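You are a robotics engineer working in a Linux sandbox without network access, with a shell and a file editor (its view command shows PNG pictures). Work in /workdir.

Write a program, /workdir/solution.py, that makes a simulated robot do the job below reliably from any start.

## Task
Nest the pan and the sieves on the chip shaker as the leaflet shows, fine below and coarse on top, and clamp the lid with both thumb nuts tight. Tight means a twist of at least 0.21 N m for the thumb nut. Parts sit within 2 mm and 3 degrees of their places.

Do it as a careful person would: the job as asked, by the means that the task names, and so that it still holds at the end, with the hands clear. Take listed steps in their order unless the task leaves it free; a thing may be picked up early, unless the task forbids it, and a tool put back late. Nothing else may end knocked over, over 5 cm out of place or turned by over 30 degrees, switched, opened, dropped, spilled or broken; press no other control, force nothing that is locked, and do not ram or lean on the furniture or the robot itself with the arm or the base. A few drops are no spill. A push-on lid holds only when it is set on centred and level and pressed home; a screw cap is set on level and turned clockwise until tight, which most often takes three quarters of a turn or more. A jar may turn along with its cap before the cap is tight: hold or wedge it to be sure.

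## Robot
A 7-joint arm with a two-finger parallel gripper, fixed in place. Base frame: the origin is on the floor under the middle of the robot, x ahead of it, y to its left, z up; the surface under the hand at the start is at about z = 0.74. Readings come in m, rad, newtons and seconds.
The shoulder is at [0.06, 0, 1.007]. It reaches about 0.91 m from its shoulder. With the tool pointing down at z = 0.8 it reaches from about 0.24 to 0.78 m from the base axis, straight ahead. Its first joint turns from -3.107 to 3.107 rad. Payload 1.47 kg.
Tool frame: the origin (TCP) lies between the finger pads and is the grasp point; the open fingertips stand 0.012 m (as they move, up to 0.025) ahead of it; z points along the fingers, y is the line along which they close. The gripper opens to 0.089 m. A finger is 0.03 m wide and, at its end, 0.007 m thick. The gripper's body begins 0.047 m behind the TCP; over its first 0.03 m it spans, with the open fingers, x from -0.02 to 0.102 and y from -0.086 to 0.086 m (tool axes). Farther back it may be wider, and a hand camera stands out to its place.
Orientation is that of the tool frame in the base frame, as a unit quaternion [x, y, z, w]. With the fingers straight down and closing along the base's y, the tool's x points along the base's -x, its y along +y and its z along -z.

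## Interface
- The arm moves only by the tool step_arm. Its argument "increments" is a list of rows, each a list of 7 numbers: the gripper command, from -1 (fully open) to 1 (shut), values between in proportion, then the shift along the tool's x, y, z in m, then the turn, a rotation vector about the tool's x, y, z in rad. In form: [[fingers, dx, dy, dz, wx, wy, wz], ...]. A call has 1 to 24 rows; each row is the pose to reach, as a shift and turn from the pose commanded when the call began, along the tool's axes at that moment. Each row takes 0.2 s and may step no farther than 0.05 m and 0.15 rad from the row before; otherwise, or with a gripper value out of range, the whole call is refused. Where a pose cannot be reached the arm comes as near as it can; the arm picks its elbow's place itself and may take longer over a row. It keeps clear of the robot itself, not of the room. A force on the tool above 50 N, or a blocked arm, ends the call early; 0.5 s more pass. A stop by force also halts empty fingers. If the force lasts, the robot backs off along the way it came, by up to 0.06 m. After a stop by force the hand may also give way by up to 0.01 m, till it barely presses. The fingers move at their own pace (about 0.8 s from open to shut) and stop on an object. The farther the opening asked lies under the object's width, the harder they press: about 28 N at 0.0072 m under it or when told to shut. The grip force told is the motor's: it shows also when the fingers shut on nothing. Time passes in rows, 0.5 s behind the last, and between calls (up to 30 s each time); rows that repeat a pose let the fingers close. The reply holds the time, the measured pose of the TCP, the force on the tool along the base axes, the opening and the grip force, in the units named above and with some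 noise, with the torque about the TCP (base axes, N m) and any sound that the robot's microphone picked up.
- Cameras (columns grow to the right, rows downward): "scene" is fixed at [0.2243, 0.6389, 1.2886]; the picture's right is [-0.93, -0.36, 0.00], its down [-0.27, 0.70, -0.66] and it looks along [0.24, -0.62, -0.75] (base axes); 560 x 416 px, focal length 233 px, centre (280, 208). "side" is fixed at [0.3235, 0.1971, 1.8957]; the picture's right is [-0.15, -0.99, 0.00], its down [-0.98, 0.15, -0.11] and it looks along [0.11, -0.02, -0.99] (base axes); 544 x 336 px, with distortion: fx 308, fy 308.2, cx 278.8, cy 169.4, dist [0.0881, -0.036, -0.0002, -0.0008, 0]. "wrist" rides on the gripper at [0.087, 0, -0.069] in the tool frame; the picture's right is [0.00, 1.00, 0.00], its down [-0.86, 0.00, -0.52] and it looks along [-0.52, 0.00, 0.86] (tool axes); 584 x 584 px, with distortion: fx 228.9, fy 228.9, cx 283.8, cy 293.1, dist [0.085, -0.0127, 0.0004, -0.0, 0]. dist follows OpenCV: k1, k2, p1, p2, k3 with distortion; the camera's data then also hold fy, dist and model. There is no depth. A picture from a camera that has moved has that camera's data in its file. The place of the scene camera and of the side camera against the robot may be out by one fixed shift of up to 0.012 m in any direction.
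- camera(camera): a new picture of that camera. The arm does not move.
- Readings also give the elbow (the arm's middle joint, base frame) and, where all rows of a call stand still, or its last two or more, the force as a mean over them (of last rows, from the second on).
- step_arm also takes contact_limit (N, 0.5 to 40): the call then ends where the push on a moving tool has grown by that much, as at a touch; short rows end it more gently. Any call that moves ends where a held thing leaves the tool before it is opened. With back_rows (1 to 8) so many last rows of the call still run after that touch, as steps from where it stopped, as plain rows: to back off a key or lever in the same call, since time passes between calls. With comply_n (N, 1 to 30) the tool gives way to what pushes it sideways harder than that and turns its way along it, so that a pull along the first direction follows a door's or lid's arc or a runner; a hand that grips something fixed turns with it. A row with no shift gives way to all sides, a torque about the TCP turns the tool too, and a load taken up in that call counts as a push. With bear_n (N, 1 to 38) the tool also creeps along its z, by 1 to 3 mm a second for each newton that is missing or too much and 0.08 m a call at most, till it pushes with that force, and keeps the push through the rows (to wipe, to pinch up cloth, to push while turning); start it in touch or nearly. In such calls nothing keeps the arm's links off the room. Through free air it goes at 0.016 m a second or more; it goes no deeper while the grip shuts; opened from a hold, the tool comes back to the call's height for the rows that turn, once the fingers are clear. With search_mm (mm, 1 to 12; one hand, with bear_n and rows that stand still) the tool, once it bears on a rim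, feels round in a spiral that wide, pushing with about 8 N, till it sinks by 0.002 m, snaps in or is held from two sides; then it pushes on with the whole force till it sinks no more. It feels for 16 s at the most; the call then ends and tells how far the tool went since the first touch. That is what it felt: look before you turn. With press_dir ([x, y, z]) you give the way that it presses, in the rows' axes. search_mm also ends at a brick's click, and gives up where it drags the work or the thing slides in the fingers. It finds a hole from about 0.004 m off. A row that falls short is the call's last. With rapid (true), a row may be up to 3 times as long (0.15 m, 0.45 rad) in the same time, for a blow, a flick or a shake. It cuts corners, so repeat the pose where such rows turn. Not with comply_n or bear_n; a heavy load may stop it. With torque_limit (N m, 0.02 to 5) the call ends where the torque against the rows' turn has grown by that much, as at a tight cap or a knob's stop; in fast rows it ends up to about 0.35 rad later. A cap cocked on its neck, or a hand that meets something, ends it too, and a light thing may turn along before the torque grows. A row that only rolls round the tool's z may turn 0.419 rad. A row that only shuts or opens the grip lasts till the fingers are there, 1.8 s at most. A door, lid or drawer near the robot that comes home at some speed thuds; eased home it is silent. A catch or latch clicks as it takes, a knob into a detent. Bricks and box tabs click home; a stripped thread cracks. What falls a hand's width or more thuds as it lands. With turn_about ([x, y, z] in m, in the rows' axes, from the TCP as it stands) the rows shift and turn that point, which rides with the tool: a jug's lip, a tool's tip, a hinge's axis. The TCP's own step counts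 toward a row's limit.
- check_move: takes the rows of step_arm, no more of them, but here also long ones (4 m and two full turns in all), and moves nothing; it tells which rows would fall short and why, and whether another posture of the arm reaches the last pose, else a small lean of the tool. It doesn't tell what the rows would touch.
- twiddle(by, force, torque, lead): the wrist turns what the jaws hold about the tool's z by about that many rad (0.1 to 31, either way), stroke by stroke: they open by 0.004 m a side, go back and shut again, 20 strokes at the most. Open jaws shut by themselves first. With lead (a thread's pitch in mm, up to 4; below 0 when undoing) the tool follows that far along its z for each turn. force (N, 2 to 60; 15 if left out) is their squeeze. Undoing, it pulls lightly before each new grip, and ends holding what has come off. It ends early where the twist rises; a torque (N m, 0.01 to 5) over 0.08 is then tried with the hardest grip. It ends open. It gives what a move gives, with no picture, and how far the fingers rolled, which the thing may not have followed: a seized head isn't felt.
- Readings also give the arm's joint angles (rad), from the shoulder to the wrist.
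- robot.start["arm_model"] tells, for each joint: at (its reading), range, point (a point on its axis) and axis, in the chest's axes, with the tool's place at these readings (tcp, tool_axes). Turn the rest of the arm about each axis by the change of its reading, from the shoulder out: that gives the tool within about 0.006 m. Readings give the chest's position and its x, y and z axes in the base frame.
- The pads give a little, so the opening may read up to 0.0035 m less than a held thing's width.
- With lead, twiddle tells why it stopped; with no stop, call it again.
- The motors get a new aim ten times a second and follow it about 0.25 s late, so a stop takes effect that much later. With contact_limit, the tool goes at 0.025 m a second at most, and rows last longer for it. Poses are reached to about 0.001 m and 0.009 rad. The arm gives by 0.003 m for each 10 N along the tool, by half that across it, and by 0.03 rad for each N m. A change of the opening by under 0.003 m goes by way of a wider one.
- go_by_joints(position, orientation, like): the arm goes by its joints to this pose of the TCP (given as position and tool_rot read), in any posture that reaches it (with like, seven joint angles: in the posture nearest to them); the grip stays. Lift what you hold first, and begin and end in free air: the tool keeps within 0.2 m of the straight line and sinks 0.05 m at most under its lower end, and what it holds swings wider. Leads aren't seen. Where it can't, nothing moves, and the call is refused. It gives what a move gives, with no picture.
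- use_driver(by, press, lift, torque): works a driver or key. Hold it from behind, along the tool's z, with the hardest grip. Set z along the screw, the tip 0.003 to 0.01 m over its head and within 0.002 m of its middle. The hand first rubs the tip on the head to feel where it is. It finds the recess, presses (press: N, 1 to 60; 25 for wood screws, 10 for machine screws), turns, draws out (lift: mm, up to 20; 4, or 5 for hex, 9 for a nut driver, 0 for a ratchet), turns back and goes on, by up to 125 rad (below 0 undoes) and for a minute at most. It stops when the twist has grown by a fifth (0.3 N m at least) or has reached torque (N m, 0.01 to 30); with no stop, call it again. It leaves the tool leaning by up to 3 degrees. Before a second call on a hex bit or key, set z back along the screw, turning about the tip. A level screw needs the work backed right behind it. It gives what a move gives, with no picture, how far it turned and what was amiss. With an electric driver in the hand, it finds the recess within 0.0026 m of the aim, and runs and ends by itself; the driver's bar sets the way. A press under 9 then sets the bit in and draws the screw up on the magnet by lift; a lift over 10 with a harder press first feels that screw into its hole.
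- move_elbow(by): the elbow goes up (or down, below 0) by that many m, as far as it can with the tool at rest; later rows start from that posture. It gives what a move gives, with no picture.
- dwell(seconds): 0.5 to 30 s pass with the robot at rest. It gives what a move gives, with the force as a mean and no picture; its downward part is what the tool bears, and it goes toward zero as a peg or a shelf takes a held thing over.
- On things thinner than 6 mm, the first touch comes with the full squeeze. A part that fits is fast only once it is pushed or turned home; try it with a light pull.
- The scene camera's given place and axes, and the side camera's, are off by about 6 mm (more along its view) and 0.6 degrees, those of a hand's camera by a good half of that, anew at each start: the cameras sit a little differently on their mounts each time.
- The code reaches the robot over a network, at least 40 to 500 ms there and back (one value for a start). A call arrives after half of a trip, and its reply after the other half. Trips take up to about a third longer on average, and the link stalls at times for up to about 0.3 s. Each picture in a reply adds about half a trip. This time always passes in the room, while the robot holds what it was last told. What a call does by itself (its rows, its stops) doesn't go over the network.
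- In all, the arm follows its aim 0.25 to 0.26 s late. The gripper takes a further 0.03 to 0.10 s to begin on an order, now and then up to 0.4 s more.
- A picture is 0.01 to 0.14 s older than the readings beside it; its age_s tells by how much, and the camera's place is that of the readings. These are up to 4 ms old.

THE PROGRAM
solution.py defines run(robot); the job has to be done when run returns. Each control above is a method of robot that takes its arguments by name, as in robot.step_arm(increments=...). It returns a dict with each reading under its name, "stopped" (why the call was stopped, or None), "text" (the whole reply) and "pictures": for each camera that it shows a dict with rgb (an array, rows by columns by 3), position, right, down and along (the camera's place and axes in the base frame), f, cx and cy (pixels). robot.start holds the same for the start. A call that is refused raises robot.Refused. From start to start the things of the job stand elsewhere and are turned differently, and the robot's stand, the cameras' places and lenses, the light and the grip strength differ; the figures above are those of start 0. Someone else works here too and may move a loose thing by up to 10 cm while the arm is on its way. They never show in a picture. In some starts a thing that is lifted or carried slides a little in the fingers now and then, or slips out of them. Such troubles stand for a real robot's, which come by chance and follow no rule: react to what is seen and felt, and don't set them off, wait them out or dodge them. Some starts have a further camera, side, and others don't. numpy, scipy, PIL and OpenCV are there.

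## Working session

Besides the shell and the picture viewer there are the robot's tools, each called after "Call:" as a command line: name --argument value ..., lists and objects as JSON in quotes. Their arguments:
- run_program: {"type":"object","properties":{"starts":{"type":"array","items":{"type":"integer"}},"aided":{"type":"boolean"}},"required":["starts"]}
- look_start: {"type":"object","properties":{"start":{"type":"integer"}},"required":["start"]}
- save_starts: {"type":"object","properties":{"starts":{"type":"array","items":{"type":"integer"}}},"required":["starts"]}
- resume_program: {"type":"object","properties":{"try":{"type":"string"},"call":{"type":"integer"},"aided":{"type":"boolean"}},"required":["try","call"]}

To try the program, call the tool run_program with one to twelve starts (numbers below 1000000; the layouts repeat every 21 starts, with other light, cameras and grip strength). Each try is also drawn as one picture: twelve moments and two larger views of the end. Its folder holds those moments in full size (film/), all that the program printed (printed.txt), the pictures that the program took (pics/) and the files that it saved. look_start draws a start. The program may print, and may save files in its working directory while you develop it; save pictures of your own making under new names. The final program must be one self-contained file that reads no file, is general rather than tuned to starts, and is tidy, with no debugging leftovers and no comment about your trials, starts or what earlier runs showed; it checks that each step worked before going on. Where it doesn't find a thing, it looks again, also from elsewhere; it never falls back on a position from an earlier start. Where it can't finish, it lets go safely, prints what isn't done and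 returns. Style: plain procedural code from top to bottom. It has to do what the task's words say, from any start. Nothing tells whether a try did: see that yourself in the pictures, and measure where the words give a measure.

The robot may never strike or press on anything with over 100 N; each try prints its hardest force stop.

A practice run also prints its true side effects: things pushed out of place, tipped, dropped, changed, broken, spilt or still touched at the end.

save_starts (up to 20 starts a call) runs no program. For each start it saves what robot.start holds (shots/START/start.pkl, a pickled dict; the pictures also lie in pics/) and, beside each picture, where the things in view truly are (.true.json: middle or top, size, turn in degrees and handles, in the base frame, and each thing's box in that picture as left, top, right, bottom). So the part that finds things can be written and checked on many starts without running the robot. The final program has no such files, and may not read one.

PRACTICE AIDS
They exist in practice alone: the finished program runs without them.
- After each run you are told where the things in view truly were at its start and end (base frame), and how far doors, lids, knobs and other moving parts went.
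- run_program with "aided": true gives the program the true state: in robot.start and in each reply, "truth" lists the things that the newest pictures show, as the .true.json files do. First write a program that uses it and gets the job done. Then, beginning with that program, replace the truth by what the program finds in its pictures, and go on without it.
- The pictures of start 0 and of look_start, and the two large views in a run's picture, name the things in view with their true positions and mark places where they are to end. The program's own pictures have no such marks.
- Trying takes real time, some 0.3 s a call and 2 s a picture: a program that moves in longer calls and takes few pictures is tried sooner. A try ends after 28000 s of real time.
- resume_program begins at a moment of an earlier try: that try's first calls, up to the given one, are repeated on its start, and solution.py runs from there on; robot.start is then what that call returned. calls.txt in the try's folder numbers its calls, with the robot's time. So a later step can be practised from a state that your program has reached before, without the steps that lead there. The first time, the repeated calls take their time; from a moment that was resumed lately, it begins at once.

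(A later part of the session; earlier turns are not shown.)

```bash
cd /workdir; cat src/p2_vision.py
```

```text
# ---------------------------------------------------------------- pictures

def camera_axes(picture):
    return Rotation.from_matrix(np.column_stack([picture['right'], picture['down'], picture['along']])).as_matrix()


def slopes_of(image):
    """Squared colour gradients as two channels, with the doubled angle, so that an edge's sign does not count."""
    dx, dy = (cv2.Sobel(image, -1, *order) / 8 for order in ((1, 0), (0, 1)))
    return np.dstack([(dx * dx - dy * dy).sum(2), (2 * dx * dy).sum(2)])


def make_view(picture, reading):
    """A wrist picture with the hand's pose, its edge strengths and where the hand hides the room."""
    rgb = picture['rgb'].astype(np.float32)
    view = SimpleNamespace(
        hand=frame(reading['position'], camera_axes(picture) @ S.told_axes.T),
        focal=np.array([picture['f'], picture.get('fy', picture['f'])]),
        centre=np.array([picture['cx'], picture['cy']]) - 0.5,
        dist=np.array(picture.get('dist', np.zeros(5))),
        colour=cv2.GaussianBlur(rgb, (0, 0), 0.6) + 4,
        image=cv2.GaussianBlur(16 * np.sqrt(rgb + 4), (0, 0), 0.6),
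        gap=reading['finger_gap'], rings={})
    view.slopes = slopes_of(view.image)
    view.open = np.zeros(rgb.shape[:2], np.uint8)
    view.open[4:-4, 4:-4] = 1
    for box in hand_boxes(reading['finger_gap'])[:7]:
        pixels = project(view, place(view.hand, corners(box)))
        cv2.fillConvexPoly(view.open, cv2.convexHull(pixels.round().astype(np.int32)), 0)
    view.open[int(project(view, place(view.hand, np.array([[0.027, 0, -0.047]])))[0, 1]):] = 0
    return view


def hide_load(view):
    """Mark where the held part hides the room."""
    points = 1.04 * outline(S.held, Z)[:, :3]
    points = np.vstack([points, points * (1, 1, 0)])
    for piece in (points[np.linalg.norm(points[:, :2], axis=1) < 0.056], points[np.abs(points[:, 1]) < 0.016]):
        pixels = project(view, place(view.hand @ S.load, piece))
        cv2.fillConvexPoly(view.open, cv2.convexHull(pixels.round().astype(np.int32)), 0)


def project(view, points):
    camera = view.hand @ S.mount
    local = (points - camera[:3, 3]) @ camera[:3, :3]
    x, y = (np.clip(local[..., i] / np.maximum(local[..., 2], 1e-3), -2, 2) for i in (0, 1))
    k1, k2, p1, p2, k3 = view.dist
    r2 = x * x + y * y
    scale = 1 + r2 * (k1 + r2 * (k2 + r2 * k3))
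    return view.centre + view.focal * np.stack([x * scale + 2 * p1 * x * y + p2 * (r2 + 2 * x * x),
                                                y * scale + 2 * p2 * x * y + p1 * (r2 + 2 * y * y)], -1)


def sample(image, pixels, method=cv2.INTER_LINEAR):
    pixels = np.atleast_3d(pixels if pixels.ndim > 2 else pixels[None]).astype(np.float32)
    return cv2.remap(image, pixels[..., 0], pixels[..., 1], method)


def edges_in(view, kind, pose):
    return outline(kind, (inverse(pose) @ view.hand @ S.mount)[:3, 3])


def trace(view, edges, poses):
    """Pixels, normals in the picture and visibility of a thing's edges at one or many poses."""
    points = place(poses, edges[:, :3])
    pixels = project(view, points)
    along = project(view, place(poses, edges[:, :3] + 1e-4 * edges[:, 3:])) - pixels
    normals = along[..., ::-1] * (1, -1) / (np.linalg.norm(along, axis=-1, keepdims=True) + 1e-12)
    seen = sample(view.open, pixels, cv2.INTER_NEAREST).reshape(pixels.shape[:-1]) > 0
    if view.gap > 0.02:
        seen |= (np.abs(place(inverse(view.hand), points) - 0.015 * Z) < (0.025, view.gap / 2 + 0.001, 0.025)).all(-1)
    return pixels, normals, seen


def evidence(views, kind, poses, blur=0.0):
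    """For each pose, from 0 to 1: how much of the thing's outline the pictures show there."""
    total, count = 0, 0
    for view in views:
        edges = edges_in(view, kind, poses[len(poses) // 2])
        slopes = cv2.GaussianBlur(view.slopes, (0, 0), blur) if blur else view.slopes
        pixels, normals, seen = trace(view, edges[::2] if blur else edges, poses)
        slope, (nx, ny) = sample(slopes, pixels), np.moveaxis(normals, -1, 0)
        strength = np.sqrt(np.maximum(slope[..., 0] * (nx * nx - ny * ny) + slope[..., 1] * 2 * nx * ny, 0))
        total = total + (seen * strength / (strength + 6)).sum(1)
        count = count + seen.sum(1)
    return total / np.maximum(count, 0.4 * seen.shape[1])


def match_edges(view, kind, pose, reach):
    """The picture's edges within reach pixels of the outline: model points, pixels, normals."""
    edges = edges_in(view, kind, pose)
    pixels, normals, seen = trace(view, edges, pose)
    steps = np.arange(-reach - 1, reach + 1.01, 0.25)
    across = pixels[:, None] + steps[:, None] * normals[:, None]
    sideways = normals[:, None, ::-1] * (1, -1)
    profile = sum(sample(view.image, across + k * sideways, cv2.INTER_CUBIC) for k in (-1, 0, 1)) / 3
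    slope = np.linalg.norm(profile[:, 4:] - profile[:, :-4], axis=2)
    before, middle, after, steps = slope[:, :-2], slope[:, 1:-1], slope[:, 2:], steps[3:-3]
    merit = (middle > before) * (middle >= after) * np.sqrt(middle) * np.exp(-0.5 * (steps / (0.6 * reach)) ** 2)
    best = np.arange(len(edges)), merit.argmax(1)
    bend = np.minimum(before[best] - 2 * middle[best] + after[best], -1e-6)
    offset = steps[best[1]] + 0.125 * (before[best] - after[best]) / bend
    good = seen & (merit[best] > 0) & (middle[best] > 3)
    return edges[good, :3], (pixels + offset[:, None] * normals)[good], normals[good]


def linearise(view, pose, matches):
    """Misfit of the matches in pixels, and its rates for a nudge of the thing and of the camera."""
    points, pixels, normals = matches
    world, camera = place(pose, points), view.hand @ S.mount
    here = project(view, world)
    pull = np.column_stack([((project(view, world + 1e-5 * axis) - here) * normals).sum(1) for axis in (X, Y, Z)]) / 1e-5
    on_thing, on_camera = pull @ pose[:3, :3], -pull @ camera[:3, :3]
    return (((here - pixels) * normals).sum(1), np.hstack([on_thing, np.cross(points, on_thing)]),
            np.hstack([on_camera, np.cross(place(inverse(camera), world), on_camera)]))


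def solve(misfit, rates, slack, scale):
    """The change that best removes the misfit, with little heed to outliers; slack is its likely size."""
    rates, change = rates * slack, np.zeros(len(slack))
    for width in scale * np.geomspace(6, 1, 10):
        weighted = rates.T / (1 + ((misfit + rates @ change) / width) ** 2)
        change = -np.linalg.solve(weighted @ rates + 0.1 * np.eye(len(slack)), weighted @ misfit)
    return change * slack


# How freely a fit may shift and turn a thing along its own axes.
LEVEL = np.array([0.005, 0.005, 0, 0, 0, 0.1])
UPRIGHT = np.array([0.005, 0.005, 0.005, 0, 0, 0.1])
FREE = np.array([0.005, 0.005, 0.005, 0.1, 0.1, 0.1])


def refine(views, kind, pose, slack=LEVEL, reaches=(3, 2, 1.5, 1.5)):
    """Fit the pose to the edges, to a fraction of a pixel."""
    for reach in reaches:
        misfits, rates, _ = zip(*(linearise(view, pose, match_edges(view, kind, pose, reach)) for view in views))
        pose = nudged(pose, solve(np.concatenate(misfits), np.vstack(rates), slack, reach / 5))
    return pose


def best_fit(views, kind, guesses, slack=LEVEL, tries=5):
    """Refine the most likely of the guessed poses; gives the best pose and its evidence."""
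    rough = np.concatenate([evidence(views, kind, guesses[i:i + 2000], 1.2) for i in range(0, len(guesses), 2000)])
    fits = np.array([refine(views, kind, guesses[i], slack) for i in np.argsort(-rough)[:tries]])
    scores = [evidence(views, kind, fit[None])[0] for fit in fits]
    return fits[np.argmax(scores)], max(scores)


def spread(pose, *ranges):
    """The pose nudged by all combinations of the values given for x, y, z and the three turns."""
    changes = np.array(list(itertools.product(*ranges)), float)
    poses = np.tile(np.eye(4), (len(changes), 1, 1))
    poses[:, :3, :3], poses[:, :3, 3] = Rotation.from_rotvec(changes[:, 3:]).as_matrix(), changes[:, :3]
    return pose @ poses


def span(reach, step):
    return np.arange(-round(reach / step), round(reach / step) + 1) * step


# ---------------------------------------------------------------- finding things

SEEN = 0.48

# Red and blue, each over green, of the bowls' walls.
HUES = ((1.06, 0.95), (0.80, 0.77), (0.85, 1.33), (1.9, 0.89))


def rings(view, radius, height, count):
    """Places on the table over which the picture shows a level ring of this radius at this height."""
    cell = 0.002 if radius < 0.02 else 0.003
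    camera = (view.hand @ S.mount)[:3, 3]
    offsets = span(min(0.7, 2.0 * (camera[2] - S.table)), cell)
    grid = np.dstack([*np.meshgrid(camera[0] + offsets, camera[1] + offsets), np.full([len(offsets)] * 2, S.table + height)])
    pixels = project(view, grid)
    slopes = slopes_of(sample(view.image, pixels))
    slopes *= (sample(view.open, pixels, cv2.INTER_NEAREST) / (np.linalg.norm(slopes, axis=2) + 40))[..., None]
    xs, ys = np.meshgrid(*[span(radius + 4 * cell, cell)] * 2)
    ring = np.exp(-0.5 * ((np.hypot(xs, ys) - radius) / cell) ** 2)
    response = sum(cv2.filter2D(slopes[..., i], -1, ring * wave(2 * np.arctan2(ys, xs)) / ring.sum())
                   for i, wave in enumerate((np.cos, np.sin)))
    peaks = (response == cv2.dilate(response, np.ones((9, 9)))) & (response > 0.17)
    peaks &= np.linalg.norm(grid[..., :2] - S.shoulder[:2], axis=2) > 0.15
    return [upright(spot - height * Z) for spot in grid[peaks][np.argsort(-response[peaks])[:count]]]


def showing(views, kind, pose):
    """The views that have most of the thing in them, nearest first."""
    views = [v for v in views if trace(v, edges_in(v, kind, pose), pose)[2].mean() > 0.55]
    return sorted(views, key=lambda v: np.linalg.norm((v.hand @ S.mount - pose)[:3, 3]))


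def fit_near(views, kind, pose, reach, yaws=(0,)):
    """The best pose on the table within reach of this one, and its evidence."""
    offsets = span(reach, 0.002 if kind == 'nut' else 0.003)
    return best_fit(views, kind, spread(pose, offsets, offsets, [0], [0], [0], yaws), tries=3)


def colours_on(view, pose, radius, height):
    """The colours along a level circle on the thing's axis, where it is not hidden by the hand."""
    pixels = project(view, place(pose, circle(radius, height, 36)[:, :3]))
    colours = sample(view.colour, pixels)[sample(view.open, pixels, cv2.INTER_NEAREST) > 0]
    return colours if len(colours) else np.ones((1, 3))


def colour_share(view, kind, pose):
    """How much of the thing, if it is at this pose, has the right colour in the picture."""
    if kind == 'nut':
        red, green, blue = np.vstack([colours_on(view, pose, 0.0095, NUT_H), colours_on(view, pose, 0.012, 0.011)]).T
        return np.mean((blue < 0.8 * green) & (red > 0.95 * green))
    if kind == 'lid':
        knob, plate = np.median(colours_on(view, pose, 0.006, KNOB_H), axis=0), colours_on(view, pose, 0.04, LID_H)
        return np.mean((knob.sum() < 0.85 * plate.sum(1)) & (np.ptp(np.log(plate), axis=1) < 0.25))
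    if kind == 'shaker':
        red, green, blue = colours_on(view, pose, 0.064, BASE_H).T
        return np.mean((np.abs(red / green - 0.94) < 0.14) & (np.abs(blue / green - 1) < 0.17))
    wall = colours_on(view, pose, BOWL_R - BOWL_WALL / 2, BOWL_H - 0.007)
    hues = np.linalg.norm(np.log(wall[:, None, ::2] / wall[:, None, 1:2] / np.array(HUES)), axis=2).argmin(1)
    dark = wall.sum(1) < 0.8 * np.median(view.colour[::8, ::8].sum(2))
    return np.mean((hues == BOWLS.index(kind)) & (dark | (kind != 'pan')))


def sighting(view, kind, spot):
    """The pose of a thing of this kind at about this spot and its evidence, if the picture shows one."""
    yaws = {'nut': span(0.17, 0.17), 'lid': span(np.pi / 2, 0.05), 'shaker': span(np.pi / 2, 0.05)}.get(kind, [0])
    if colour_share(view, kind, spot) > 0.4 and showing([view], kind, spot):
        pose, score = fit_near([view], kind, spot, 0.003, yaws)
        if score > {'nut': 0.68, 'shaker': 0.52}.get(kind, 0.61) and colour_share(view, kind, pose) > 0.6:
            return score, pose
    return None


def find(views, kind):
    """The poses of the things of a kind that stand on the table in these views, surest first."""
    ring = {'nut': (NUT_R, NUT_H), 'lid': (LID_R, LID_H),
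            'shaker': (BOWL_R, max(S.stack, RING_H))}.get(kind, (BOWL_R - BOWL_WALL / 2, BOWL_H))
    found = []
    for view in views:
        if ring not in view.rings:
            view.rings[ring] = rings(view, *ring, 12)
        spots = [spot for spot in view.rings[ring] if kind == 'shaker' or S.shaker is None or apart(spot, S.shaker) > 0.075]
        found += filter(None, (sighting(view, kind, spot) for spot in spots))
    votes = [sum(score - SEEN for score, other in found if apart(pose, other) < 0.02) + score / 100 for score, pose in found]
    poses = []
    for index in np.argsort(votes)[::-1]:
        if all(apart(found[index][1], other) > (0.025 if kind == 'nut' else 0.09) for other in poses):
            poses.append(found[index][1])
    return poses


def calibrate(views, things):
    """Fit the camera's mount, the table's height and the things' poses to all views together."""
    poses = [pose for _, pose in things]
    slack = np.concatenate([[0.005] * 6, [0.005], np.tile([0.005, 0.005, 0.1], len(poses))])
    for first in (True, False, False, False):
        misfits, rates = [], []
        for index, ((kind, _), pose) in enumerate(zip(things, poses)):
            for view in showing(views, kind, pose):
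                local, score = fit_near([view], kind, pose, 0.012) if first else (pose, 1)
                if score > SEEN:
                    misfit, by_thing, by_camera = linearise(view, pose, match_edges(view, kind, local, 1.5))
                    rows = np.zeros((len(misfit), len(slack)))
                    rows[:, :6], rows[:, 6] = by_camera, by_thing[:, 2]
                    rows[:, 7 + 3 * index:10 + 3 * index] = by_thing[:, [0, 1, 5]]
                    misfits.append(misfit)
                    rates.append(rows)
        change = solve(np.concatenate(misfits), np.vstack(rates), slack, 1.0 if first else 0.3)
        S.mount, S.table = nudged(S.mount, change[:6]), S.table + change[6]
        poses = [nudged(pose, (x, y, change[6], 0, 0, yaw)) for pose, (x, y, yaw) in zip(poses, change[7:].reshape(-1, 3))]
    return poses
```

```bash
cd /workdir; cat src/p3_plan.py
```

```text
# ---------------------------------------------------------------- the arm's reach and room

DOWN = frame(axes=np.diag([1.0, -1.0, -1.0]))
CARRY = 0.29
NUT_LEANS = (0, 0.1, 0.2, 0.3, 0.4, 0.5, 0.6)


def arm(joints):
    """For rows of joint angles: the tool's poses, the joints' centres and their axes."""
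    moved = np.tile(np.eye(4), (len(joints), 1, 1))
    centres, axes = [], []
    for point, axis, angle in zip(S.points, S.axes, (joints - S.at).T):
        centres.append(place(moved, point[None])[:, 0])
        axes.append(moved[:, :3, :3] @ axis)
        step = np.tile(np.eye(4), (len(joints), 1, 1))
        step[:, :3, :3] = Rotation.from_rotvec(angle[:, None] * axis).as_matrix()
        step[:, :3, 3] = point - step[:, :3, :3] @ point
        moved = moved @ step
    return moved @ S.tool_at, np.stack(centres, 1), np.stack(axes, 1)


def bearing(pose):
    return np.arctan2(pose[..., 1, 3] - S.shoulder[1], pose[..., 0, 3] - S.shoulder[0])


def postures(poses):
    """Joint angles with the elbow straight up for each pose, and the reach to spare (below 0: out of reach)."""
    joints = np.tile([0, 0.4, 0, 1.5, 0, 1.2, 0], (len(poses), 1))
    joints[:, 0] = bearing(poses)
    joints[:, 6] = wrap(joints[:, 0] - np.arctan2(poses[:, 1, 0] + poses[:, 0, 1], poses[:, 0, 0] - poses[:, 1, 1]))
    used = [0, 1, 3, 4, 5, 6]
    for _ in range(25):
        tools, centres, axes = arm(joints)
        twist = Rotation.from_matrix(poses[:, :3, :3] @ tools[:, :3, :3].swapaxes(1, 2)).as_rotvec()
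        error = np.hstack([poses[:, :3, 3] - tools[:, :3, 3], 0.3 * twist])
        rates = np.concatenate([np.cross(axes, tools[:, None, :3, 3] - centres), 0.3 * axes], 2)[:, used]
        step = np.linalg.solve(rates @ rates.swapaxes(1, 2) + 2e-4 * np.eye(6), rates @ error[..., None])[..., 0]
        joints[:, used] += np.clip(step, -0.25, 0.25)
        joints[:, 3] = np.maximum(joints[:, 3], 0.1)
    inside = ((joints > S.limits[:, 0] + 0.1) & (joints < S.limits[:, 1] - 0.1)).all(1) & (np.abs(joints[:, 6]) < 2.6)
    spare = S.arm_length - 0.010 - np.linalg.norm(centres[:, 5] - S.shoulder, axis=1)
    return joints, np.where(inside & (np.linalg.norm(error, axis=1) < 0.001), spare, -1)


def obstacles(without=None, stack=True):
    """Points on the shaker and on the loose parts; the part at the pose 'without' is left out."""
    fixed = [rectangle(BASE_L, BASE_W, BASE_H, 0.008)]
    fixed += [circle(ROD_R, z, 4, x) for x in (ROD_X, -ROD_X) for z in np.linspace(BASE_H, ROD_H, 20)]
    if stack:
        fixed += [circle(RING_OUT, z, 36) for z in np.arange(max(S.stack, RING_H), BASE_H, -0.015)]
    if S.lid_on:
        fixed += [circle(radius, STACK_H + KNOB_H, 12, x) for radius, x in ((KNOB_R, 0), (NUT_R, ROD_X), (NUT_R, -ROD_X))
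                  if stack or x == 0]
    cloud = [place(S.shaker, np.vstack(fixed)[:, :3])]
    for kind, pose in S.loose:
        if without is None or apart(pose, without) > 0.012:
            cloud.append(place(pose, outline(kind, Z)[::2, :3]))
    return np.vstack(cloud)


def room(joints, gap, cloud, load=None):
    """The least distance from the hand, its load and the arm to the cloud and the table, over rows of joints."""
    tools, centres, axes = arm(joints)
    boxes = hand_boxes(gap)
    if load is not None:
        boxes = np.concatenate([boxes, load[None]])
    local = ((cloud - tools[:, None, :3, 3]) @ tools[:, :3, :3])[:, :, None]
    least = np.linalg.norm(np.maximum(np.maximum(boxes[:, 0] - local, local - boxes[:, 1]), 0), axis=3).min()
    least = min(least, place(tools, np.vstack([corners(box) for box in boxes[2:]]))[..., 2].min() - S.table)
    shoulder, elbow, wrist = centres[:, 1], centres[:, 3], centres[:, 5]
    fork = wrist - 0.055 * axes[:, 5]
    for start, end, radius in ((shoulder, elbow, 0.06), (elbow, wrist, 0.048), (fork, fork - 0.12 * axes[:, 4], 0.045)):
        offset, link = cloud - start[:, None], (end - start)[:, None]
        share = np.clip((offset * link).sum(2) / (link * link).sum(2), 0, 1)
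        least = min(least, np.linalg.norm(offset - share[..., None] * link, axis=2).min() - radius)
    return least


def leaned(pose, height, lean):
    """The pose at this height over the table, with the fingers swung away from the robot by lean."""
    angle = bearing(pose)
    axes = turn(lean * np.array([np.sin(angle), -np.cos(angle), 0]))[:3, :3] @ pose[:3, :3]
    return frame((pose[0, 3], pose[1, 3], S.table + height), axes)


def approach(finals, costs, gaps, rise, cloud):
    """The best way down to one of the final tool poses: from carrying height by way of a pose just above it."""
    leans = (0, 0.08, 0.16, 0.24, 0.32, 0.4)
    poses = np.array([[final, raised(final, rise)] + [leaned(final, CARRY, lean) for lean in leans] for final in finals])
    joints, spare = postures(poses.reshape(-1, 4, 4))
    joints, spare = joints.reshape(len(finals), -1, 7), spare.reshape(len(finals), -1)
    least = spare[:, :2].min(1)
    costs = costs + 0.05 * joints[:, 0, 6] ** 2 + 20 * np.maximum(0.015 - least, 0)
    best = None
    for i in np.argsort(costs):
        if best and costs[i] > best.cost:
            break
        if least[i] < 0 or spare[i, 2:].max() < 0:
            continue
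        top = 2 + np.argmax(spare[i, 2:] >= 0)
        path = np.vstack([np.linspace(joints[i, 0], joints[i, 1], 3), np.linspace(joints[i, 1], joints[i, top], 8)[1:]])
        clear = room(path, gaps[i], cloud)
        cost = costs[i] + 100 * max(0.015 - clear, 0)
        if clear > 0.003 and (not best or cost < best.cost):
            best = SimpleNamespace(final=poses[i, 0], hover=poses[i, top], gap=gaps[i], cost=cost, clear=clear, index=i)
    return best


# ---------------------------------------------------------------- grips

def rim_grip(side):
    """The tool's pose in a bowl's frame, pinching its wall."""
    return frame((0, side * (BOWL_R - BOWL_WALL / 2), BOWL_H + 0.002)) @ DOWN


def knob_grip(floor, lean):
    """The tool's pose around an upright knob or nut, the pads' lower corner just above floor."""
    tip = (0.02 * lean + 0.015 * (np.cos(lean) - 1), 0, floor + 0.015 * np.sin(lean))
    return frame(tip) @ DOWN @ turn(lean * Y) @ frame(-tip_reach(0.028) * Z)


def nut_grip(lean):
    return knob_grip(0.004, lean)


def grips(kind, goal):
    """The ways to hold a part, best first: cost and the tool's pose in the part's frame."""
    if kind in BOWLS:
        return [(0, rim_grip(side)) for side in (1, -1)]
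    if kind == 'nut':
        least = tilt_of(turning_grip(goal)[0]) - 0.01 if on_shaker(goal) else -1
        return [(4 * lean, nut_grip(lean)) for lean in NUT_LEANS if lean > least]
    return sorted(((4 * lean + np.cos(yaw) ** 2, turn(yaw * Z) @ knob_grip(0.011, lean))
                   for lean in (0, 0.1, 0.2, 0.3, 0.4) for yaw in np.arange(12) * np.pi / 12), key=lambda grip: grip[0])


def alike(kind, pose):
    """The poses in which the part stands just the same."""
    count = {'lid': 2, 'nut': 12}.get(kind, 24)
    return [pose @ turn(2 * np.pi * k / count * Z) for k in range(count)]


def open_gap(kind):
    return 0.03 if kind in BOWLS else 0.048


def way_to_take(kind, pose, grip):
    """A far bowl is pinched with the hand leaning in over it; it then swings into line with the pads."""
    leans = (0, 0.1, 0.2, 0.3, 0.4, 0.5, 0.6, 0.7) if kind in BOWLS else (0,)
    options = [(same @ grip @ turn(-np.sign(grip[1, 3]) * lean * X), 3 * lean, open_gap(kind) + 0.04 * lean)
               for lean in leans for same in alike(kind, pose)]
    finals, costs, gaps = map(np.array, zip(*options))
    return approach(finals, costs, gaps, 0.055, obstacles(pose, stack=not on_shaker(pose)))


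def on_shaker(pose):
    return apart(pose, S.shaker) < 0.08


def way_to_put(kind, goal, grip):
    """A nut is brought to its rod with the hand turned back as far as it goes, ready to screw."""
    goals = alike(kind, goal)
    if kind == 'nut' and on_shaker(goal):
        goals = [upright(goal[:3, 3], turning_range(goal, grip)[0])]
    gaps = np.full(len(goals), open_gap(kind))
    return approach(np.array(goals) @ grip, np.zeros(len(goals)), gaps, 0.03, obstacles(stack=not on_shaker(goal)))


def choose_grip(kind, pose, goal):
    """The way to take the part, with a grip that also lets it be put at its goal."""
    best = None
    for cost, grip in grips(kind, goal):
        if best and cost > best.cost - 0.2:
            break
        put = way_to_put(kind, goal, grip)
        take = put and way_to_take(kind, pose, grip)
        if take and (not best or cost + put.cost + take.cost < best.cost):
            best = take
            best.cost, best.grip = cost + put.cost + take.cost, grip
    if not best:
        raise Failed(f'the {kind} cannot be reached with a grip that is clear of the other things')
    return best


def turning_range(nut, grip):
    """The widest range of yaws, highest first, in which the hand can turn the nut with this grip."""
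    yaws = bearing(nut) + span(1.9, 0.1) - yaw_of(grip @ DOWN)
    cloud = obstacles(stack=False)
    joints, spare = postures(np.array([upright(nut[:3, 3], yaw) @ grip for yaw in yaws]))
    good = [more > 0.004 and room(row[None], open_gap('nut'), cloud) > 0.004 for row, more in zip(joints, spare)]
    runs = [list(run) for ok, run in itertools.groupby(range(len(yaws)), key=good.__getitem__) if ok]
    run = max(runs, key=len, default=[0])
    return yaws[run[-1]], yaws[run[0]]


def turning_grip(nut):
    """The most upright grip that leaves room for good strokes, and its range of yaws."""
    for lean in NUT_LEANS:
        high, low = turning_range(nut, nut_grip(lean))
        if high - low > 1.65:
            return nut_grip(lean), high, low
    raise Failed('the hand cannot turn the nut where it is')


def goal_of(step):
    """Where the part of this step belongs; a nut's goal is where it starts on its rod."""
    if step < 4:
        return raised(S.shaker, BASE_H + step * (BOWL_H - SKIRT))
    if step == 4:
        return raised(S.shaker, STACK_H)
    return S.shaker @ frame((ROD_X if step == 5 else -ROD_X, 0, ROD_H - LEAD_IN))


def free_spot():
    """A clear place within easy reach, among the places where the parts stood and so on the table."""
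    cloud = obstacles()[:, :2]
    spots = np.array([a + share * (b - a) for a, b in itertools.combinations(S.on_table, 2)
                      for share in np.linspace(0, 1, 13)])
    clear = np.linalg.norm(spots[:, None] - cloud, axis=2).min(1)
    out = np.linalg.norm(spots - S.shoulder[:2], axis=1)
    from_shaker = np.linalg.norm(spots - S.shaker[:2, 3], axis=1)
    merit = np.minimum(clear, 0.12) - np.maximum(np.abs(out - 0.48) - 0.1, 0) - np.maximum(0.22 - from_shaker, 0)
    return upright((*spots[np.argmax(merit)], S.table))
```

```bash
cd /workdir; cat src/p4_act.py
```

```text
# ---------------------------------------------------------------- moving

GRAIN = 0.001


def hand():
    return frame(S.reading['position'], Rotation.from_quat(S.reading['tool_rot']).as_matrix())


def grip_width(kind):
    return {'nut': 0.029, 'lid': 0.025}.get(kind, 0.004)


def command(name, **arguments):
    """Run a control and keep its readings; notices when the part has left the fingers."""
    S.reading = getattr(S.robot, name)(**arguments)
    if S.held and S.reading['finger_gap'] < 0.6 * grip_width(S.held):
        S.loose.append((S.held, upright((*(hand() @ S.load)[:2, 3], S.table))))
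        S.held = None
        raise Lost
    return S.reading['stopped']


def step(rows, **options):
    fingers = float(np.clip(1 - 2 * S.gap / FULL_GAP, -1, 1))
    return command('step_arm', increments=[[fingers, *np.round(row, 6).tolist()] for row in rows], **options)


def set_gap(gap):
    if gap != S.gap:
        S.gap = gap
        step(np.zeros((2, 6)))


def move(target, pace=0.03, **options):
    """Go straight to the pose, at most pace in a row; tells why it stopped early, if it did."""
    for _ in range(6):
        change = inverse(hand()) @ target
        way = np.concatenate([change[:3, 3], rotvec_of(change)])
        count = int(max(np.linalg.norm(way[:3]) / pace, np.linalg.norm(way[3:]) / 0.12)) + 1
        rows = [way * k / count for k in range(1, min(count, 23) + 1)]
        stopped = step(rows + rows[-1:], **options)
        if stopped or count <= 23:
            break
    return stopped


def lift(height, pace=0.015, **options):
    return move(raised(hand(), height), pace, **options)


def settle(target, pace=0.03):
    """Go to the pose and take up what the motors, which go by steps of GRAIN, leave of the move."""
    move(target, pace)
    for _ in range(3):
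        here = hand()
        error, twist = (target - here)[:3, 3] / GRAIN, rotvec_of(inverse(here) @ target)
        shift = GRAIN * np.trunc(error + np.sign(error) * (0.42, 0.42, 0.2))
        twist *= np.linalg.norm(twist) > 0.012
        if not shift.any() and not twist.any():
            break
        step([np.concatenate([shift @ here[:3, :3], twist])] * 2)


def rise():
    """Go up to carrying height, leaning the hand as far as the reach calls for."""
    here = hand()
    if here[2, 3] < S.table + CARRY - 0.01:
        tops = np.array([leaned(here, CARRY, lean) for lean in (0, 0.08, 0.16, 0.24, 0.32, 0.4)])
        top = tops[np.argmax(postures(tops)[1] >= 0)]
        if np.linalg.norm(rotvec_of(inverse(here) @ top)) > 0.02:
            lift(min(0.03, S.table + CARRY - here[2, 3]))
        move(top)


def travel(target):
    """Go by the joints to a pose at carrying height or above, over the top where something is in the way."""
    rise()
    if np.linalg.norm((hand() - target)[:3, 3]) < 0.004 and np.linalg.norm(rotvec_of(inverse(hand()) @ target)) < 0.03:
        return
    start, end = np.array(S.reading['joint angles']), postures(target[None])[0][0]
    legs = [(target, end)]
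    load = None
    if S.held:
        points = outline(S.held, Z)[:, :3]
        points = place(S.load, np.vstack([points, points * (1, 1, 0)]))
        load = np.array([points.min(0), points.max(0)])
    if S.shaker is not None and room(np.linspace(start, end, 25)[2:-2], S.reading['finger_gap'], obstacles(), load) < 0.012:
        middle = arm((start + end)[None] / 2)[0][0]
        out = middle[:2, 3] - S.shoulder[:2]
        middle[:3, 3] = (*(S.shoulder[:2] + out * min(1, 0.58 / np.linalg.norm(out))), S.table + CARRY + 0.09)
        legs.insert(0, (middle, postures(middle[None])[0][0]))
    for pose, joints in legs:
        try:
            command('go_by_joints', position=pose[:3, 3].tolist(), like=joints.tolist(),
                    orientation=Rotation.from_matrix(pose[:3, :3]).as_quat().tolist())
        except S.robot.Refused:
            move(pose)
    if np.linalg.norm((hand() - target)[:3, 3]) > 0.01:
        raise Failed('the arm did not get where it was sent')


# ---------------------------------------------------------------- keeping track of the things

def snapshot():
    return make_view(S.robot.camera(camera='wrist')['pictures']['wrist'], S.reading)


def see_load(view):
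    """Measure how the part sits in the fingers, where it may have slid or swivelled; tells whether it shows."""
    pads = frame(0.012 * Z)
    slides = spread(view.hand @ pads, span(0.008, 0.002), [0], span(0.012, 0.002), [0], span(0.42, 0.07), [0])
    slack = np.array([0.005, 0.0002, 0.005, 0.005, 0.1, 0.02]) if S.held == 'nut' else FREE
    pose, score = best_fit([view], S.held, slides @ inverse(pads) @ S.load, slack)
    change = inverse(view.hand @ S.load) @ pose
    unchanged = S.held == 'nut' and np.linalg.norm(change[:3, 3]) < 0.002 and tilt_of(change) < 0.06
    if score > SEEN and not unchanged:
        S.load = inverse(view.hand) @ pose
    return score > SEEN


def look():
    """A picture of the room; a held part is measured in it and then left out."""
    view = snapshot()
    if S.held:
        view.shows_load = see_load(view)
        hide_load(view)
    return view


def note_parts(views):
    """Update the loose parts from these views; gives those that were seen."""
    seen, kept = [], []
    for kind in dict.fromkeys(S.left):
        wanted = S.left.count(kind) - (S.held == kind)
        found = find(views, kind)[:wanted]
        others = [pose for name, pose in S.loose if name == kind and all(apart(pose, new) > 0.02 for new in found)]
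        others.sort(key=lambda pose: len(showing(views, kind, pose)))
        seen += [(kind, pose) for pose in found]
        kept += [(kind, pose) for pose in others[:wanted - len(found)]]
    S.loose = seen + kept
    return seen


def note_shaker(views):
    """Update the shaker's pose from these views, with its rods in the same order; tells whether it was seen."""
    for pose in find(views, 'shaker')[:1]:
        if S.shaker is not None and abs(wrap(yaw_of(pose) - yaw_of(S.shaker))) > np.pi / 2:
            pose = pose @ turn(np.pi * Z)
        S.shaker = pose
        return True
    return False


def outlook(angle, out=0.5, height=0.38, lean=0.35):
    position = (*(S.shoulder[:2] + out * np.array([np.cos(angle), np.sin(angle)])), S.table + height)
    return upright(position, angle) @ DOWN @ turn(lean * Y)


def survey(needed):
    """Look over the table, from more and more places, till the needed things are all seen."""
    rounds = ([outlook(S.ahead + angle) for angle in (0.7, 0, -0.7)],
              [outlook(S.ahead + angle, 0.34, 0.36, 0.2) for angle in (-1.1, -0.35, 0.35, 1.1)],
              [outlook(S.ahead + angle, 0.68, 0.36, 0.5) for angle in (1.3, 0.8, 0.3, -0.3, -0.8, -1.3)])
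    views = []
    for poses in rounds:
        rise()
        if not S.held:
            set_gap(FULL_GAP if views else 0.01)
        for pose in sorted(poses, key=lambda pose: abs(bearing(pose) - np.sign(bearing(hand()) - S.ahead) * np.pi)):
            travel(pose)
            views.append(look())
        names = ['shaker'] if 'shaker' in needed and note_shaker(views) else []
        names += [kind for kind, _ in note_parts(views)]
        missing = [kind for kind in needed if names.count(kind) < needed.count(kind)]
        if not missing:
            return views
    raise Failed(f'the {missing[0]} is not to be seen')


def shaker_views():
    """Pictures of the shaker from above, with the camera on three sides of it."""
    views = []
    for swing in (1.9, 0, -1.9):
        out = np.linalg.norm(S.shaker[:2, 3] - S.shoulder[:2])
        travel(outlook(bearing(S.shaker), min(out, 0.63), CARRY + 0.02 * bool(S.held), 0) @ turn(swing * Z))
        views.append(look())
    return views


def take_stock():
    """Find the shaker and all the parts, and calibrate the wrist camera on them."""
    views = survey(['shaker', *PARTS]) + shaker_views()
    S.shaker, *poses = calibrate(views, [('shaker', S.shaker)] + S.loose)
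    S.loose = [(kind, pose) for (kind, _), pose in zip(S.loose, poses)]
    S.on_table = [pose[:2, 3] for pose in poses]


def shaker_stays(view):
    """Whether the picture shows the shaker where it was; if not, it is found and measured anew."""
    pose, score = fit_near([view], 'shaker', S.shaker, 0.006)
    if score > 0.5 and apart(pose, S.shaker) < 0.0015 and abs(yaw_of(inverse(S.shaker) @ pose)) < 0.025:
        return True
    if score <= 0.5 and not note_shaker([view]):
        survey(['shaker'])
    S.shaker, _ = fit_near(shaker_views(), 'shaker', S.shaker, 0.012, span(0.06, 0.03))
    return False


def see_on_stack(view, kind, goal):
    """The pose of a bowl or the lid that lies at about its goal, or None."""
    offsets, tilts = span(0.009, 0.003), span(0.12, 0.06)
    pose, score = best_fit([view], kind, spread(goal, offsets, offsets, [0, 0.004, 0.008], tilts, tilts, [0]), FREE)
    return pose if score > 0.55 and colour_share(view, kind, pose) > 0.5 else None


# ---------------------------------------------------------------- taking a part

def locate(kind, goal, near):
    """Bring the hand over the loose part of this kind that is nearest to a pose, with the part in sight."""
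    for _ in range(8):
        pose = min((pose for name, pose in S.loose if name == kind), key=lambda pose: apart(pose, near))
        try:
            travel(choose_grip(kind, pose, goal).hover)
        except Failed:
            travel(outlook(bearing(pose), np.clip(np.linalg.norm(pose[:2, 3] - S.shoulder[:2]), 0.35, 0.63), 0.33, 0.2))
        if on_shaker(pose) and pose[2, 3] > S.table + 0.02:
            return pose
        seen = [new for name, new in note_parts([look()]) if name == kind]
        if any(apart(new, pose) < 0.005 for new in seen):
            return min(seen, key=lambda new: apart(new, pose))
        if all(apart(new, pose) > 0.15 for new in seen):
            survey([kind] * S.left.count(kind))
    raise Failed(f'the {kind} does not stay where it is seen')


def grasp(kind, pose, way):
    """From above, take a last look at the part, close the fingers on it and lift it."""
    set_gap(way.gap)
    travel(way.hover)
    move(raised(way.final, 0.055))
    seen, score = fit_near([look()], kind, pose, 0.006, {'lid': span(0.06, 0.03), 'nut': span(0.17, 0.17)}.get(kind, [0]))
    if score < 0.55:
        raise Lost
    final = (frame((seen - pose)[:3, 3]) if kind in BOWLS else seen @ inverse(pose)) @ way.final
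    settle(raised(final, 0.035))
    if lift(final[2, 3] - hand()[2, 3], 0.005, contact_limit=4):
        raise Lost
    set_gap(0)
    if abs(S.reading['finger_gap'] / grip_width(kind) - 1) > (1.2 if kind in BOWLS else 0.15):
        raise Lost
    S.held, S.load = kind, frame((inverse(hand()) @ final)[:3, 3] * (1, 0, 1)) @ inverse(way.grip)
    S.loose = [(name, other) for name, other in S.loose if other is not pose]
    lift(0.055)
    if not look().shows_load:
        lift(-0.055, 0.004, contact_limit=3)
        let_go()
        S.loose.append((kind, pose))
        raise Lost
    move(way.hover)


def fetch(kind, goal, near):
    pose = locate(kind, goal, near)
    grasp(kind, pose, choose_grip(kind, pose, goal))


def let_go():
    kind, S.held = S.held, None
    set_gap(open_gap(kind))


def get_clear(kind):
    """After a miss or a slip, open the fingers and go up."""
    set_gap(open_gap(kind))
    rise()


# ---------------------------------------------------------------- putting a part in its place

def above(goal):
    """How far the held part is above its goal."""
    return (hand() @ S.load - goal)[2, 3]


def bring(index):
    """Carry the held part over its place on the shaker; gives that place, turned as suits the arm."""
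    for _ in range(4):
        way = way_to_put(S.held, goal_of(index), inverse(S.load))
        if not way:
            set_aside()
            raise Lost
        goal = way.final @ S.load
        travel(way.hover)
        if shaker_stays(look()):
            return goal
    raise Failed('the shaker does not stay where it is seen')


def insert(goal, depth):
    """Lower the held part into its seat, which it enters depth above the goal."""
    for _ in range(3):
        move(raised(goal, depth + 0.012) @ inverse(S.load))
        look()
        settle(raised(goal, depth + 0.003) @ inverse(S.load))
        lift(0.0005 - above(goal), 0.0015, contact_limit=3)
        if above(goal) > depth / 2:
            step(np.zeros((2, 6)), bear_n=8, search_mm=4, press_dir=(-Z @ hand()[:3, :3]).tolist())
            look()
        if above(goal) < depth / 2:
            return
    lift(depth + 0.012)
    set_aside()
    raise Lost


def stack(index):
    """Seat the held bowl or lid on the shaker's axis, let go of it and see that it sits right."""
    kind, goal = S.held, bring(index)
    insert(goal, ROD_H - STACK_H - LID_H if kind == 'lid' else SKIRT)
    let_go()
    lift(0.05)
    pose = see_on_stack(look(), kind, goal)
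    if pose is None or apart(pose, goal) > 0.002 or (pose - goal)[2, 3] > 0.003 or tilt_of(pose) > 0.045:
        S.loose.append((kind, goal if pose is None else pose))
        raise Lost


def set_aside():
    """Put the held part down on a free spot of the table."""
    kind = S.held
    way = way_to_put(kind, free_spot(), inverse(S.load))
    if not way:
        raise Failed(f'there is no room to put the {kind} down')
    spot = way.final @ S.load
    travel(way.hover)
    look()
    move(raised(spot, 0.02) @ inverse(S.load))
    lift(-0.024, 0.002, contact_limit=3)
    let_go()
    S.loose.append((kind, spot))
    lift(0.05)


# ---------------------------------------------------------------- the nuts

FLAT = np.pi / 6
SEAT_H = STACK_H + BAR_H


def swing(axis, angle, pace, **options):
    """Turn the hand about the upright line through axis, anticlockwise from above; gives the angle turned."""
    rolls = tilt_of(hand()) < 0.02 and np.linalg.norm((hand()[:3, 3] - axis)[:2]) < 0.0015
    count = int(abs(angle) / (pace if rolls else min(pace, 0.14))) + 1
    turned, stopped = 0, None
    for rows in np.array_split(np.full(count, angle / count), max(count // 24, int(abs(angle) / 3.15)) + 1):
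        start = hand()
        centre = np.zeros(3) if rolls else place(inverse(start), axis[None])[0]
        spins = np.outer(np.cumsum(rows), -Z if rolls else Z @ start[:3, :3])
        rows = np.hstack([centre - Rotation.from_rotvec(spins).apply(centre), spins])
        stopped = step([*rows, rows[-1]], **options)
        turned += wrap(yaw_of(hand() @ inverse(start)) - np.sign(angle)) + np.sign(angle)
        if stopped:
            break
    return turned, stopped


def screwed(nut, angle):
    """The nut's pose after a clockwise turn by angle."""
    return nudged(nut, (0, 0, -PITCH * angle / (2 * np.pi), 0, 0, -angle))


def start_nut(index):
    """Set the held nut on its rod and give it a first turn; gives its pose."""
    goal = bring(index)
    high, low = turning_range(goal, inverse(S.load))
    insert(goal, LEAD_IN)
    lift(-0.002, 0.001, contact_limit=3)
    turned, _ = swing((hand() @ S.load)[:3, 3], -min(high - low, np.pi), 0.14, torque_limit=0.15)
    lift(0.003, 0.001, contact_limit=4)
    lift(-0.003, 0.001, contact_limit=6)
    let_go()
    return screwed(goal, -turned)


def see_nut(nut):
    """The nut's pose on its rod, from a picture."""
    guesses = spread(nut, [0], [0], span(0.006, 0.001), [0], [0], [-0.17, 0, 0.17])
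    return best_fit([look()], 'nut', guesses, np.array([0, 0, 0.005, 0, 0, 0.1]))


def stroke(nut, turning, angle, pace, torque):
    """Grip the nut on two flats and turn it clockwise; gives its new pose and whether the twist stopped it."""
    grip, high, low = turning
    start = high - (high - yaw_of(nut)) % FLAT
    swing(nut[:3, 3], wrap(start - yaw_of(hand() @ inverse(grip)) - (high - low) / 2) + (high - low) / 2, 0.4)
    settle(upright(nut[:3, 3], start) @ grip)
    set_gap(0)
    turned, stopped = swing(nut[:3, 3], -min(angle, start - low, np.pi, 23 * pace), pace, torque_limit=torque)
    set_gap(0.044)
    return screwed(upright(nut[:3, 3], start), -turned), stopped


def run_down(nut, spare):
    """Turn the nut down till it is spare above the lid's bar."""
    turning = turning_grip(nut)
    settle(upright(nut[:3, 3], yaw_of(hand() @ DOWN)) @ turning[0])
    for count in range(40):
        if count % 3 == 0:
            if see_nut(nut)[1] < 0.55:
                raise Failed('the nut is not on its rod')
        left = (nut[2, 3] - S.table - SEAT_H - spare) / PITCH * 2 * np.pi
        if left < 0.5:
            return nut
        nut, stopped = stroke(nut, turning, left, 0.28, 0.15)
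        if stopped:
            return nut
    raise Failed('the nut does not go down its rod')


def tighten(nut):
    turning = turning_grip(nut)
    grip, high, low = turning
    final = upright(nut[:3, 3], high) @ grip
    if apart(hand(), nut) > 0.03:
        way = approach(final[None], np.zeros(1), [open_gap('nut')], 0.03, obstacles(stack=False))
        travel(way.hover)
        settle(raised(final, 0.02))
        lift(-0.02, 0.004, contact_limit=4)
    for _ in range(20):
        nut, stopped = stroke(nut, turning, np.pi, 0.05, 0.28)
        if stopped:
            see_nut(nut)
            return nut
    raise Failed('the nut does not get tight')
```

```bash
cd /workdir; cat src/p5_setup.py; cat dev/debug.py; cat dev/util.py
```

```text
# ---------------------------------------------------------------- the job

def set_up(robot):
    """Take the arm's and the cameras' data from the start."""
    start = robot.start
    model, picture, scene = start['arm_model'], start['pictures']['wrist'], start['pictures']['scene']
    chest = frame(start['chest position'])
    S.robot, S.reading, S.gap = robot, start, start['finger_gap']
    S.at, S.limits, S.axes = (np.array(model[key], float) for key in ('at', 'range', 'axis'))
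    S.axes /= np.linalg.norm(S.axes, axis=1, keepdims=True)
    S.points = place(chest, np.array(model['point']))
    S.tool_at = chest @ frame(model['tcp'], Rotation.from_matrix(np.transpose(model['tool_axes'])).as_matrix())
    S.shoulder = S.points[1]
    S.arm_length = np.linalg.norm(np.diff(S.points[[1, 3, 5]], axis=0), axis=1).sum()
    S.mount = inverse(hand()) @ frame(picture['position'], camera_axes(picture))
    S.told_axes = S.mount[:3, :3].copy()
    S.ahead = bearing(frame(scene['position'] + scene['along'] * (TABLE_Z - scene['position'][2]) / scene['along'][2]))
    S.white = np.array([200, 195, 195], np.float32)
    S.table, S.shaker, S.stack, S.lid_on = TABLE_Z, None, 0, False
    S.loose, S.left = [], list(PARTS)
    S.held, S.load = None, None


def persist(kind, action):
    """Do the action, again if the part is missed or slips; gives its result."""
    for _ in range(8):
        try:
            return action()
        except Lost:
            get_clear(kind)
    raise Failed(f'the {kind} could not be brought to its place')


def bring_closer():
    """Move the nuts that the finished stack would bar the way to."""
    barred = []
    S.stack, S.lid_on = STACK_H, True
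    for kind, pose in S.loose:
        try:
            if kind == 'nut':
                choose_grip(kind, pose, goal_of(5))
        except Failed:
            barred.append(pose)
    S.stack, S.lid_on = 0, False
    for pose in barred:
        persist('nut', lambda: (fetch('nut', free_spot(), pose), set_aside()))


def fit_part(index):
    fetch(PARTS[index], goal_of(index), goal_of(index))
    return start_nut(index) if PARTS[index] == 'nut' else stack(index)


def do_job():
    lift(max(0, S.table + 0.36 - hand()[2, 3]), 0.03)
    take_stock()
    bring_closer()
    nuts = []
    for index, kind in enumerate(PARTS):
        nut = persist(kind, lambda: fit_part(index))
        S.left.remove(kind)
        if kind in BOWLS:
            S.stack = goal_of(index)[2, 3] - S.table + BOWL_H
        S.lid_on |= kind == 'lid'
        if kind == 'nut':
            nuts.append(run_down(nut, 0.0008))
    for i in (1, 0, 1):
        nuts[i] = tighten(nuts[i])


def run(robot):
    set_up(robot)
    try:
        do_job()
    except Failed as reason:
        print('Not done:', reason)
    rise()


# ======== practice-only tracing (not part of the final program)
import pickle as _pickle, time as _time, traceback as _tb, sys as _sys
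np.set_printoptions(precision=4, suppress=True, linewidth=200)
_D = SimpleNamespace(n=0, depth=0, calls=0, truth=None, out=open('trace.txt', 'w', buffering=1))
def _log(*a):
    print(f"{S.reading['t']:6.1f} #{_D.calls:<4d}" + ' ' * _D.depth, *a, file=_D.out)
def _fmt(v):
    if isinstance(v, np.ndarray) and v.shape == (4, 4):
        return f"<{v[0,3]:.4f} {v[1,3]:.4f} {v[2,3]:.4f} y{np.degrees(yaw_of(v if v[2,2]>0 else v@DOWN)):.1f} t{np.degrees(tilt_of(v)):.1f}{'' if v[2,2]>0 else ' v'}>"
    if isinstance(v, SimpleNamespace):
        return f"way({_fmt(v.final)} c{v.clear:.3f})" if hasattr(v, 'final') else f'view{getattr(v,"n","")}'
    if isinstance(v, (list, tuple)): return '[' + ', '.join(map(_fmt, v)) + ']'
    if isinstance(v, np.ndarray): return str(v) if v.size < 8 else f'arr{v.shape}'
    if isinstance(v, (float, np.floating)): return f'{v:.4f}'
    return str(v)[:60]
def _trace(name, args=True, enter=True):
    if name not in globals(): return
    f = globals()[name]
    def g(*a, **k):
        if enter: _log('>', name, _fmt(a) if args else '')
        _D.depth += 1
        try: r = f(*a, **k)
        except BaseException as e:
            _D.depth -= 1; _log('!', name, repr(e)); raise
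        _D.depth -= 1
        if r is not None or not enter: _log('<', name, '' if enter or not args else _fmt(a), '=', _fmt(r))
        return r
    globals()[name] = g
_command = command
def command(name, **k):
    try: return _command(name, **k)
    finally:
        _D.calls += 1
        r = S.reading
        extra = [l for l in r['text'].split('\n') if l.split(':')[0] not in ('t','position','tool_rot','ft_force','ft_torque','finger_gap','gripper_force','joint angles','elbow','chest position','chest axes',"joints allow a turn about the tool's z of",'stopped','truth') and not l.startswith('stopped')]
        _log(name[:4], len(k.get('increments', [])), {a: b for a, b in k.items() if a in ('contact_limit','torque_limit','search_mm','bear_n')} or '', _fmt(hand()), 'F', r['ft_force'], 'M', r['ft_torque'], 'g', r['finger_gap'], 'j3', r['joint angles'][2], (r['stopped'] or '')[:70], ' | '.join(extra)[:250])
def snapshot():
    r = S.robot.camera(camera='wrist'); _D.calls += 1
    pic = r['pictures']['wrist']
    state = {k: v for k, v in S.reading.items() if k not in ('pictures', 'truth')}
    jpg = cv2.imencode('.png', pic['rgb'])[1]
    _pickle.dump(dict(pic={k: v for k, v in pic.items() if k != 'rgb'}, png=jpg, state=state, truth=r.get('truth'),
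                      S={k: v for k, v in vars(S).items() if k not in ('robot', 'reading')}, where=[f.name for f in _tb.extract_stack() if f.name not in ('g',)][-6:]), open(f'v{_D.n:03d}.pkl', 'wb'))
    view = make_view(pic, S.reading); view.n = _D.n; _D.n += 1
    tr = ''
    if r.get('truth'):
        old = _D.truth or {}
        for t in r['truth']:
            key = (t['name'], tuple(t['centre']), t['tilt'])
            if key not in old: tr += f" {t['name']}{t['centre']}y{t['yaw']}t{t['tilt']}"
            old[key] = 1
        _D.truth = old
    _log('look', view.n, tr)
    return view
for _n in ('survey','take_stock','locate','grasp','insert','bring','stack','set_down','fetch','start_nut','run_down','tighten','stroke','bring_closer','set_aside','fit_part','get_clear'): _trace(_n)
for _n in ('best_fit','note_parts','choose_grip','calibrate','see_nut','turning_grip','see_on_stack','shaker_stays'): _trace(_n, args=_n in ('choose_grip',), enter=False)
_find = find
def find(*a, **k):
    global best_fit
    keep, best_fit = best_fit, _best_fit_plain
    try: return _find(*a, **k)
    finally: best_fit = keep
_calibrate = calibrate
def calibrate(*a):
    global best_fit
    keep, best_fit = best_fit, _best_fit_plain
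    try: return _calibrate(*a)
    finally:
        best_fit = keep; _log('mount', S.mount[:3, 3], 'table', S.table)
_see_load = see_load
def see_load(*a):
    r = _see_load(*a); _log('load', S.load[:3, 3], 'axis', S.load[:3,2], r); return r
_run = run
def run(robot):
    try: _run(robot)
    except Exception:
        print(_tb.format_exc()[-900:])
    print('end t', S.reading['t'], 'views', _D.n, 'cpu', round(_time.process_time()))
import pickle, json, glob, time, sys
src=''.join(open(f'/workdir/src/{f}').read() for f in sorted(__import__('os').listdir('/workdir/src')) if f.endswith('.py'))
exec(compile(src,'src','exec'))
np.set_printoptions(precision=4,suppress=True,linewidth=170)
def tool(r): return frame(r['position'],Rotation.from_quat(r['tool_rot']).as_matrix())
def setup(start):
    st=pickle.load(open(f'/workdir/shots/{start}/start.pkl','rb'))
    set_up(SimpleNamespace(start=st))
    return st
def truth(start):
    T={}
    for f in glob.glob(f'/workdir/shots/{start}/pics/*.true.json'):
        for t in json.load(open(f))['things']: T[(t['name'],tuple(t['centre']))]=t
    return list(T.values())
def loadview(f):
    r=pickle.load(open(f,'rb')); pic=r['pictures']['wrist']
    if 'state' in r: st=r['state']
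    else:
        R=camera_axes(pic)@S.told_axes.T
        st=dict(position=pic['position']-np.array([-1.82,-1.06,0.05])*1e-3-R@[0.0867,0,-0.0692],finger_gap=0.089)
    v=make_view(pic,st); v.rgb=pic['rgb']; return v
def overlay(v,items,size=584,crop=True,pad=20):
    px=[]
    for kind,pose in items:
        p,n,seen=trace(v,edges_in(v,kind,pose),pose); px.append(p[seen] if seen.any() else p)
    px=np.vstack(px) if px else np.zeros((0,2))
    if crop:
        c=(px.min(0)+px.max(0))/2; h=(px.max(0)-px.min(0)).max()/2+pad; lo=c-h; s=size/(2*h)
    else: lo=np.zeros(2); s=size/584
    M=np.array([[s,0,-lo[0]*s],[0,s,-lo[1]*s]])
    im=cv2.warpAffine(v.rgb[...,::-1].copy(),M,(size,size),flags=cv2.INTER_CUBIC)
    m=cv2.warpAffine(v.open,M,(size,size),flags=cv2.INTER_NEAREST)
    cv2.drawContours(im,cv2.findContours(m,cv2.RETR_LIST,cv2.CHAIN_APPROX_SIMPLE)[0],-1,(255,0,255),1)
    for q in (px-lo)*s: cv2.circle(im,(int(q[0]*16),int(q[1]*16)),16 if crop else 8,(0,255,255),-1,cv2.LINE_AA,4)
    return im
def sheet(ims,n=3,f='/tmp/a.png'):
    ims=list(ims)
    while len(ims)%n: ims.append(ims[0]*0)
    cv2.imwrite(f,np.vstack([np.hstack(ims[i:i+n]) for i in range(0,len(ims),n)]))
NAMES={'chip shaker':'shaker','catch pan':'pan','clamp lid':'lid','thumb nut':'nut'}
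def dbg(f,state=True):
    d=pickle.load(open(f,'rb'))
    if state:
        for k,v in d['S'].items(): setattr(S,k,v)
    pic=dict(d['pic'],rgb=cv2.imdecode(d['png'],1))
    v=make_view(pic,d['state']); v.rgb=pic['rgb']; v.truth=d['truth']; v.where=d['where']; v.state=d['state']; v.f=f
    return v
def tpose(t):
    c=t['centre']; return upright((c[0],c[1],c[2]-t['size'][2]/2+(S.table-0.74)),np.radians(t['yaw']))
def label(im,text):
    cv2.putText(im,text,(4,14),0,0.45,(0,0,255),1); return im
```

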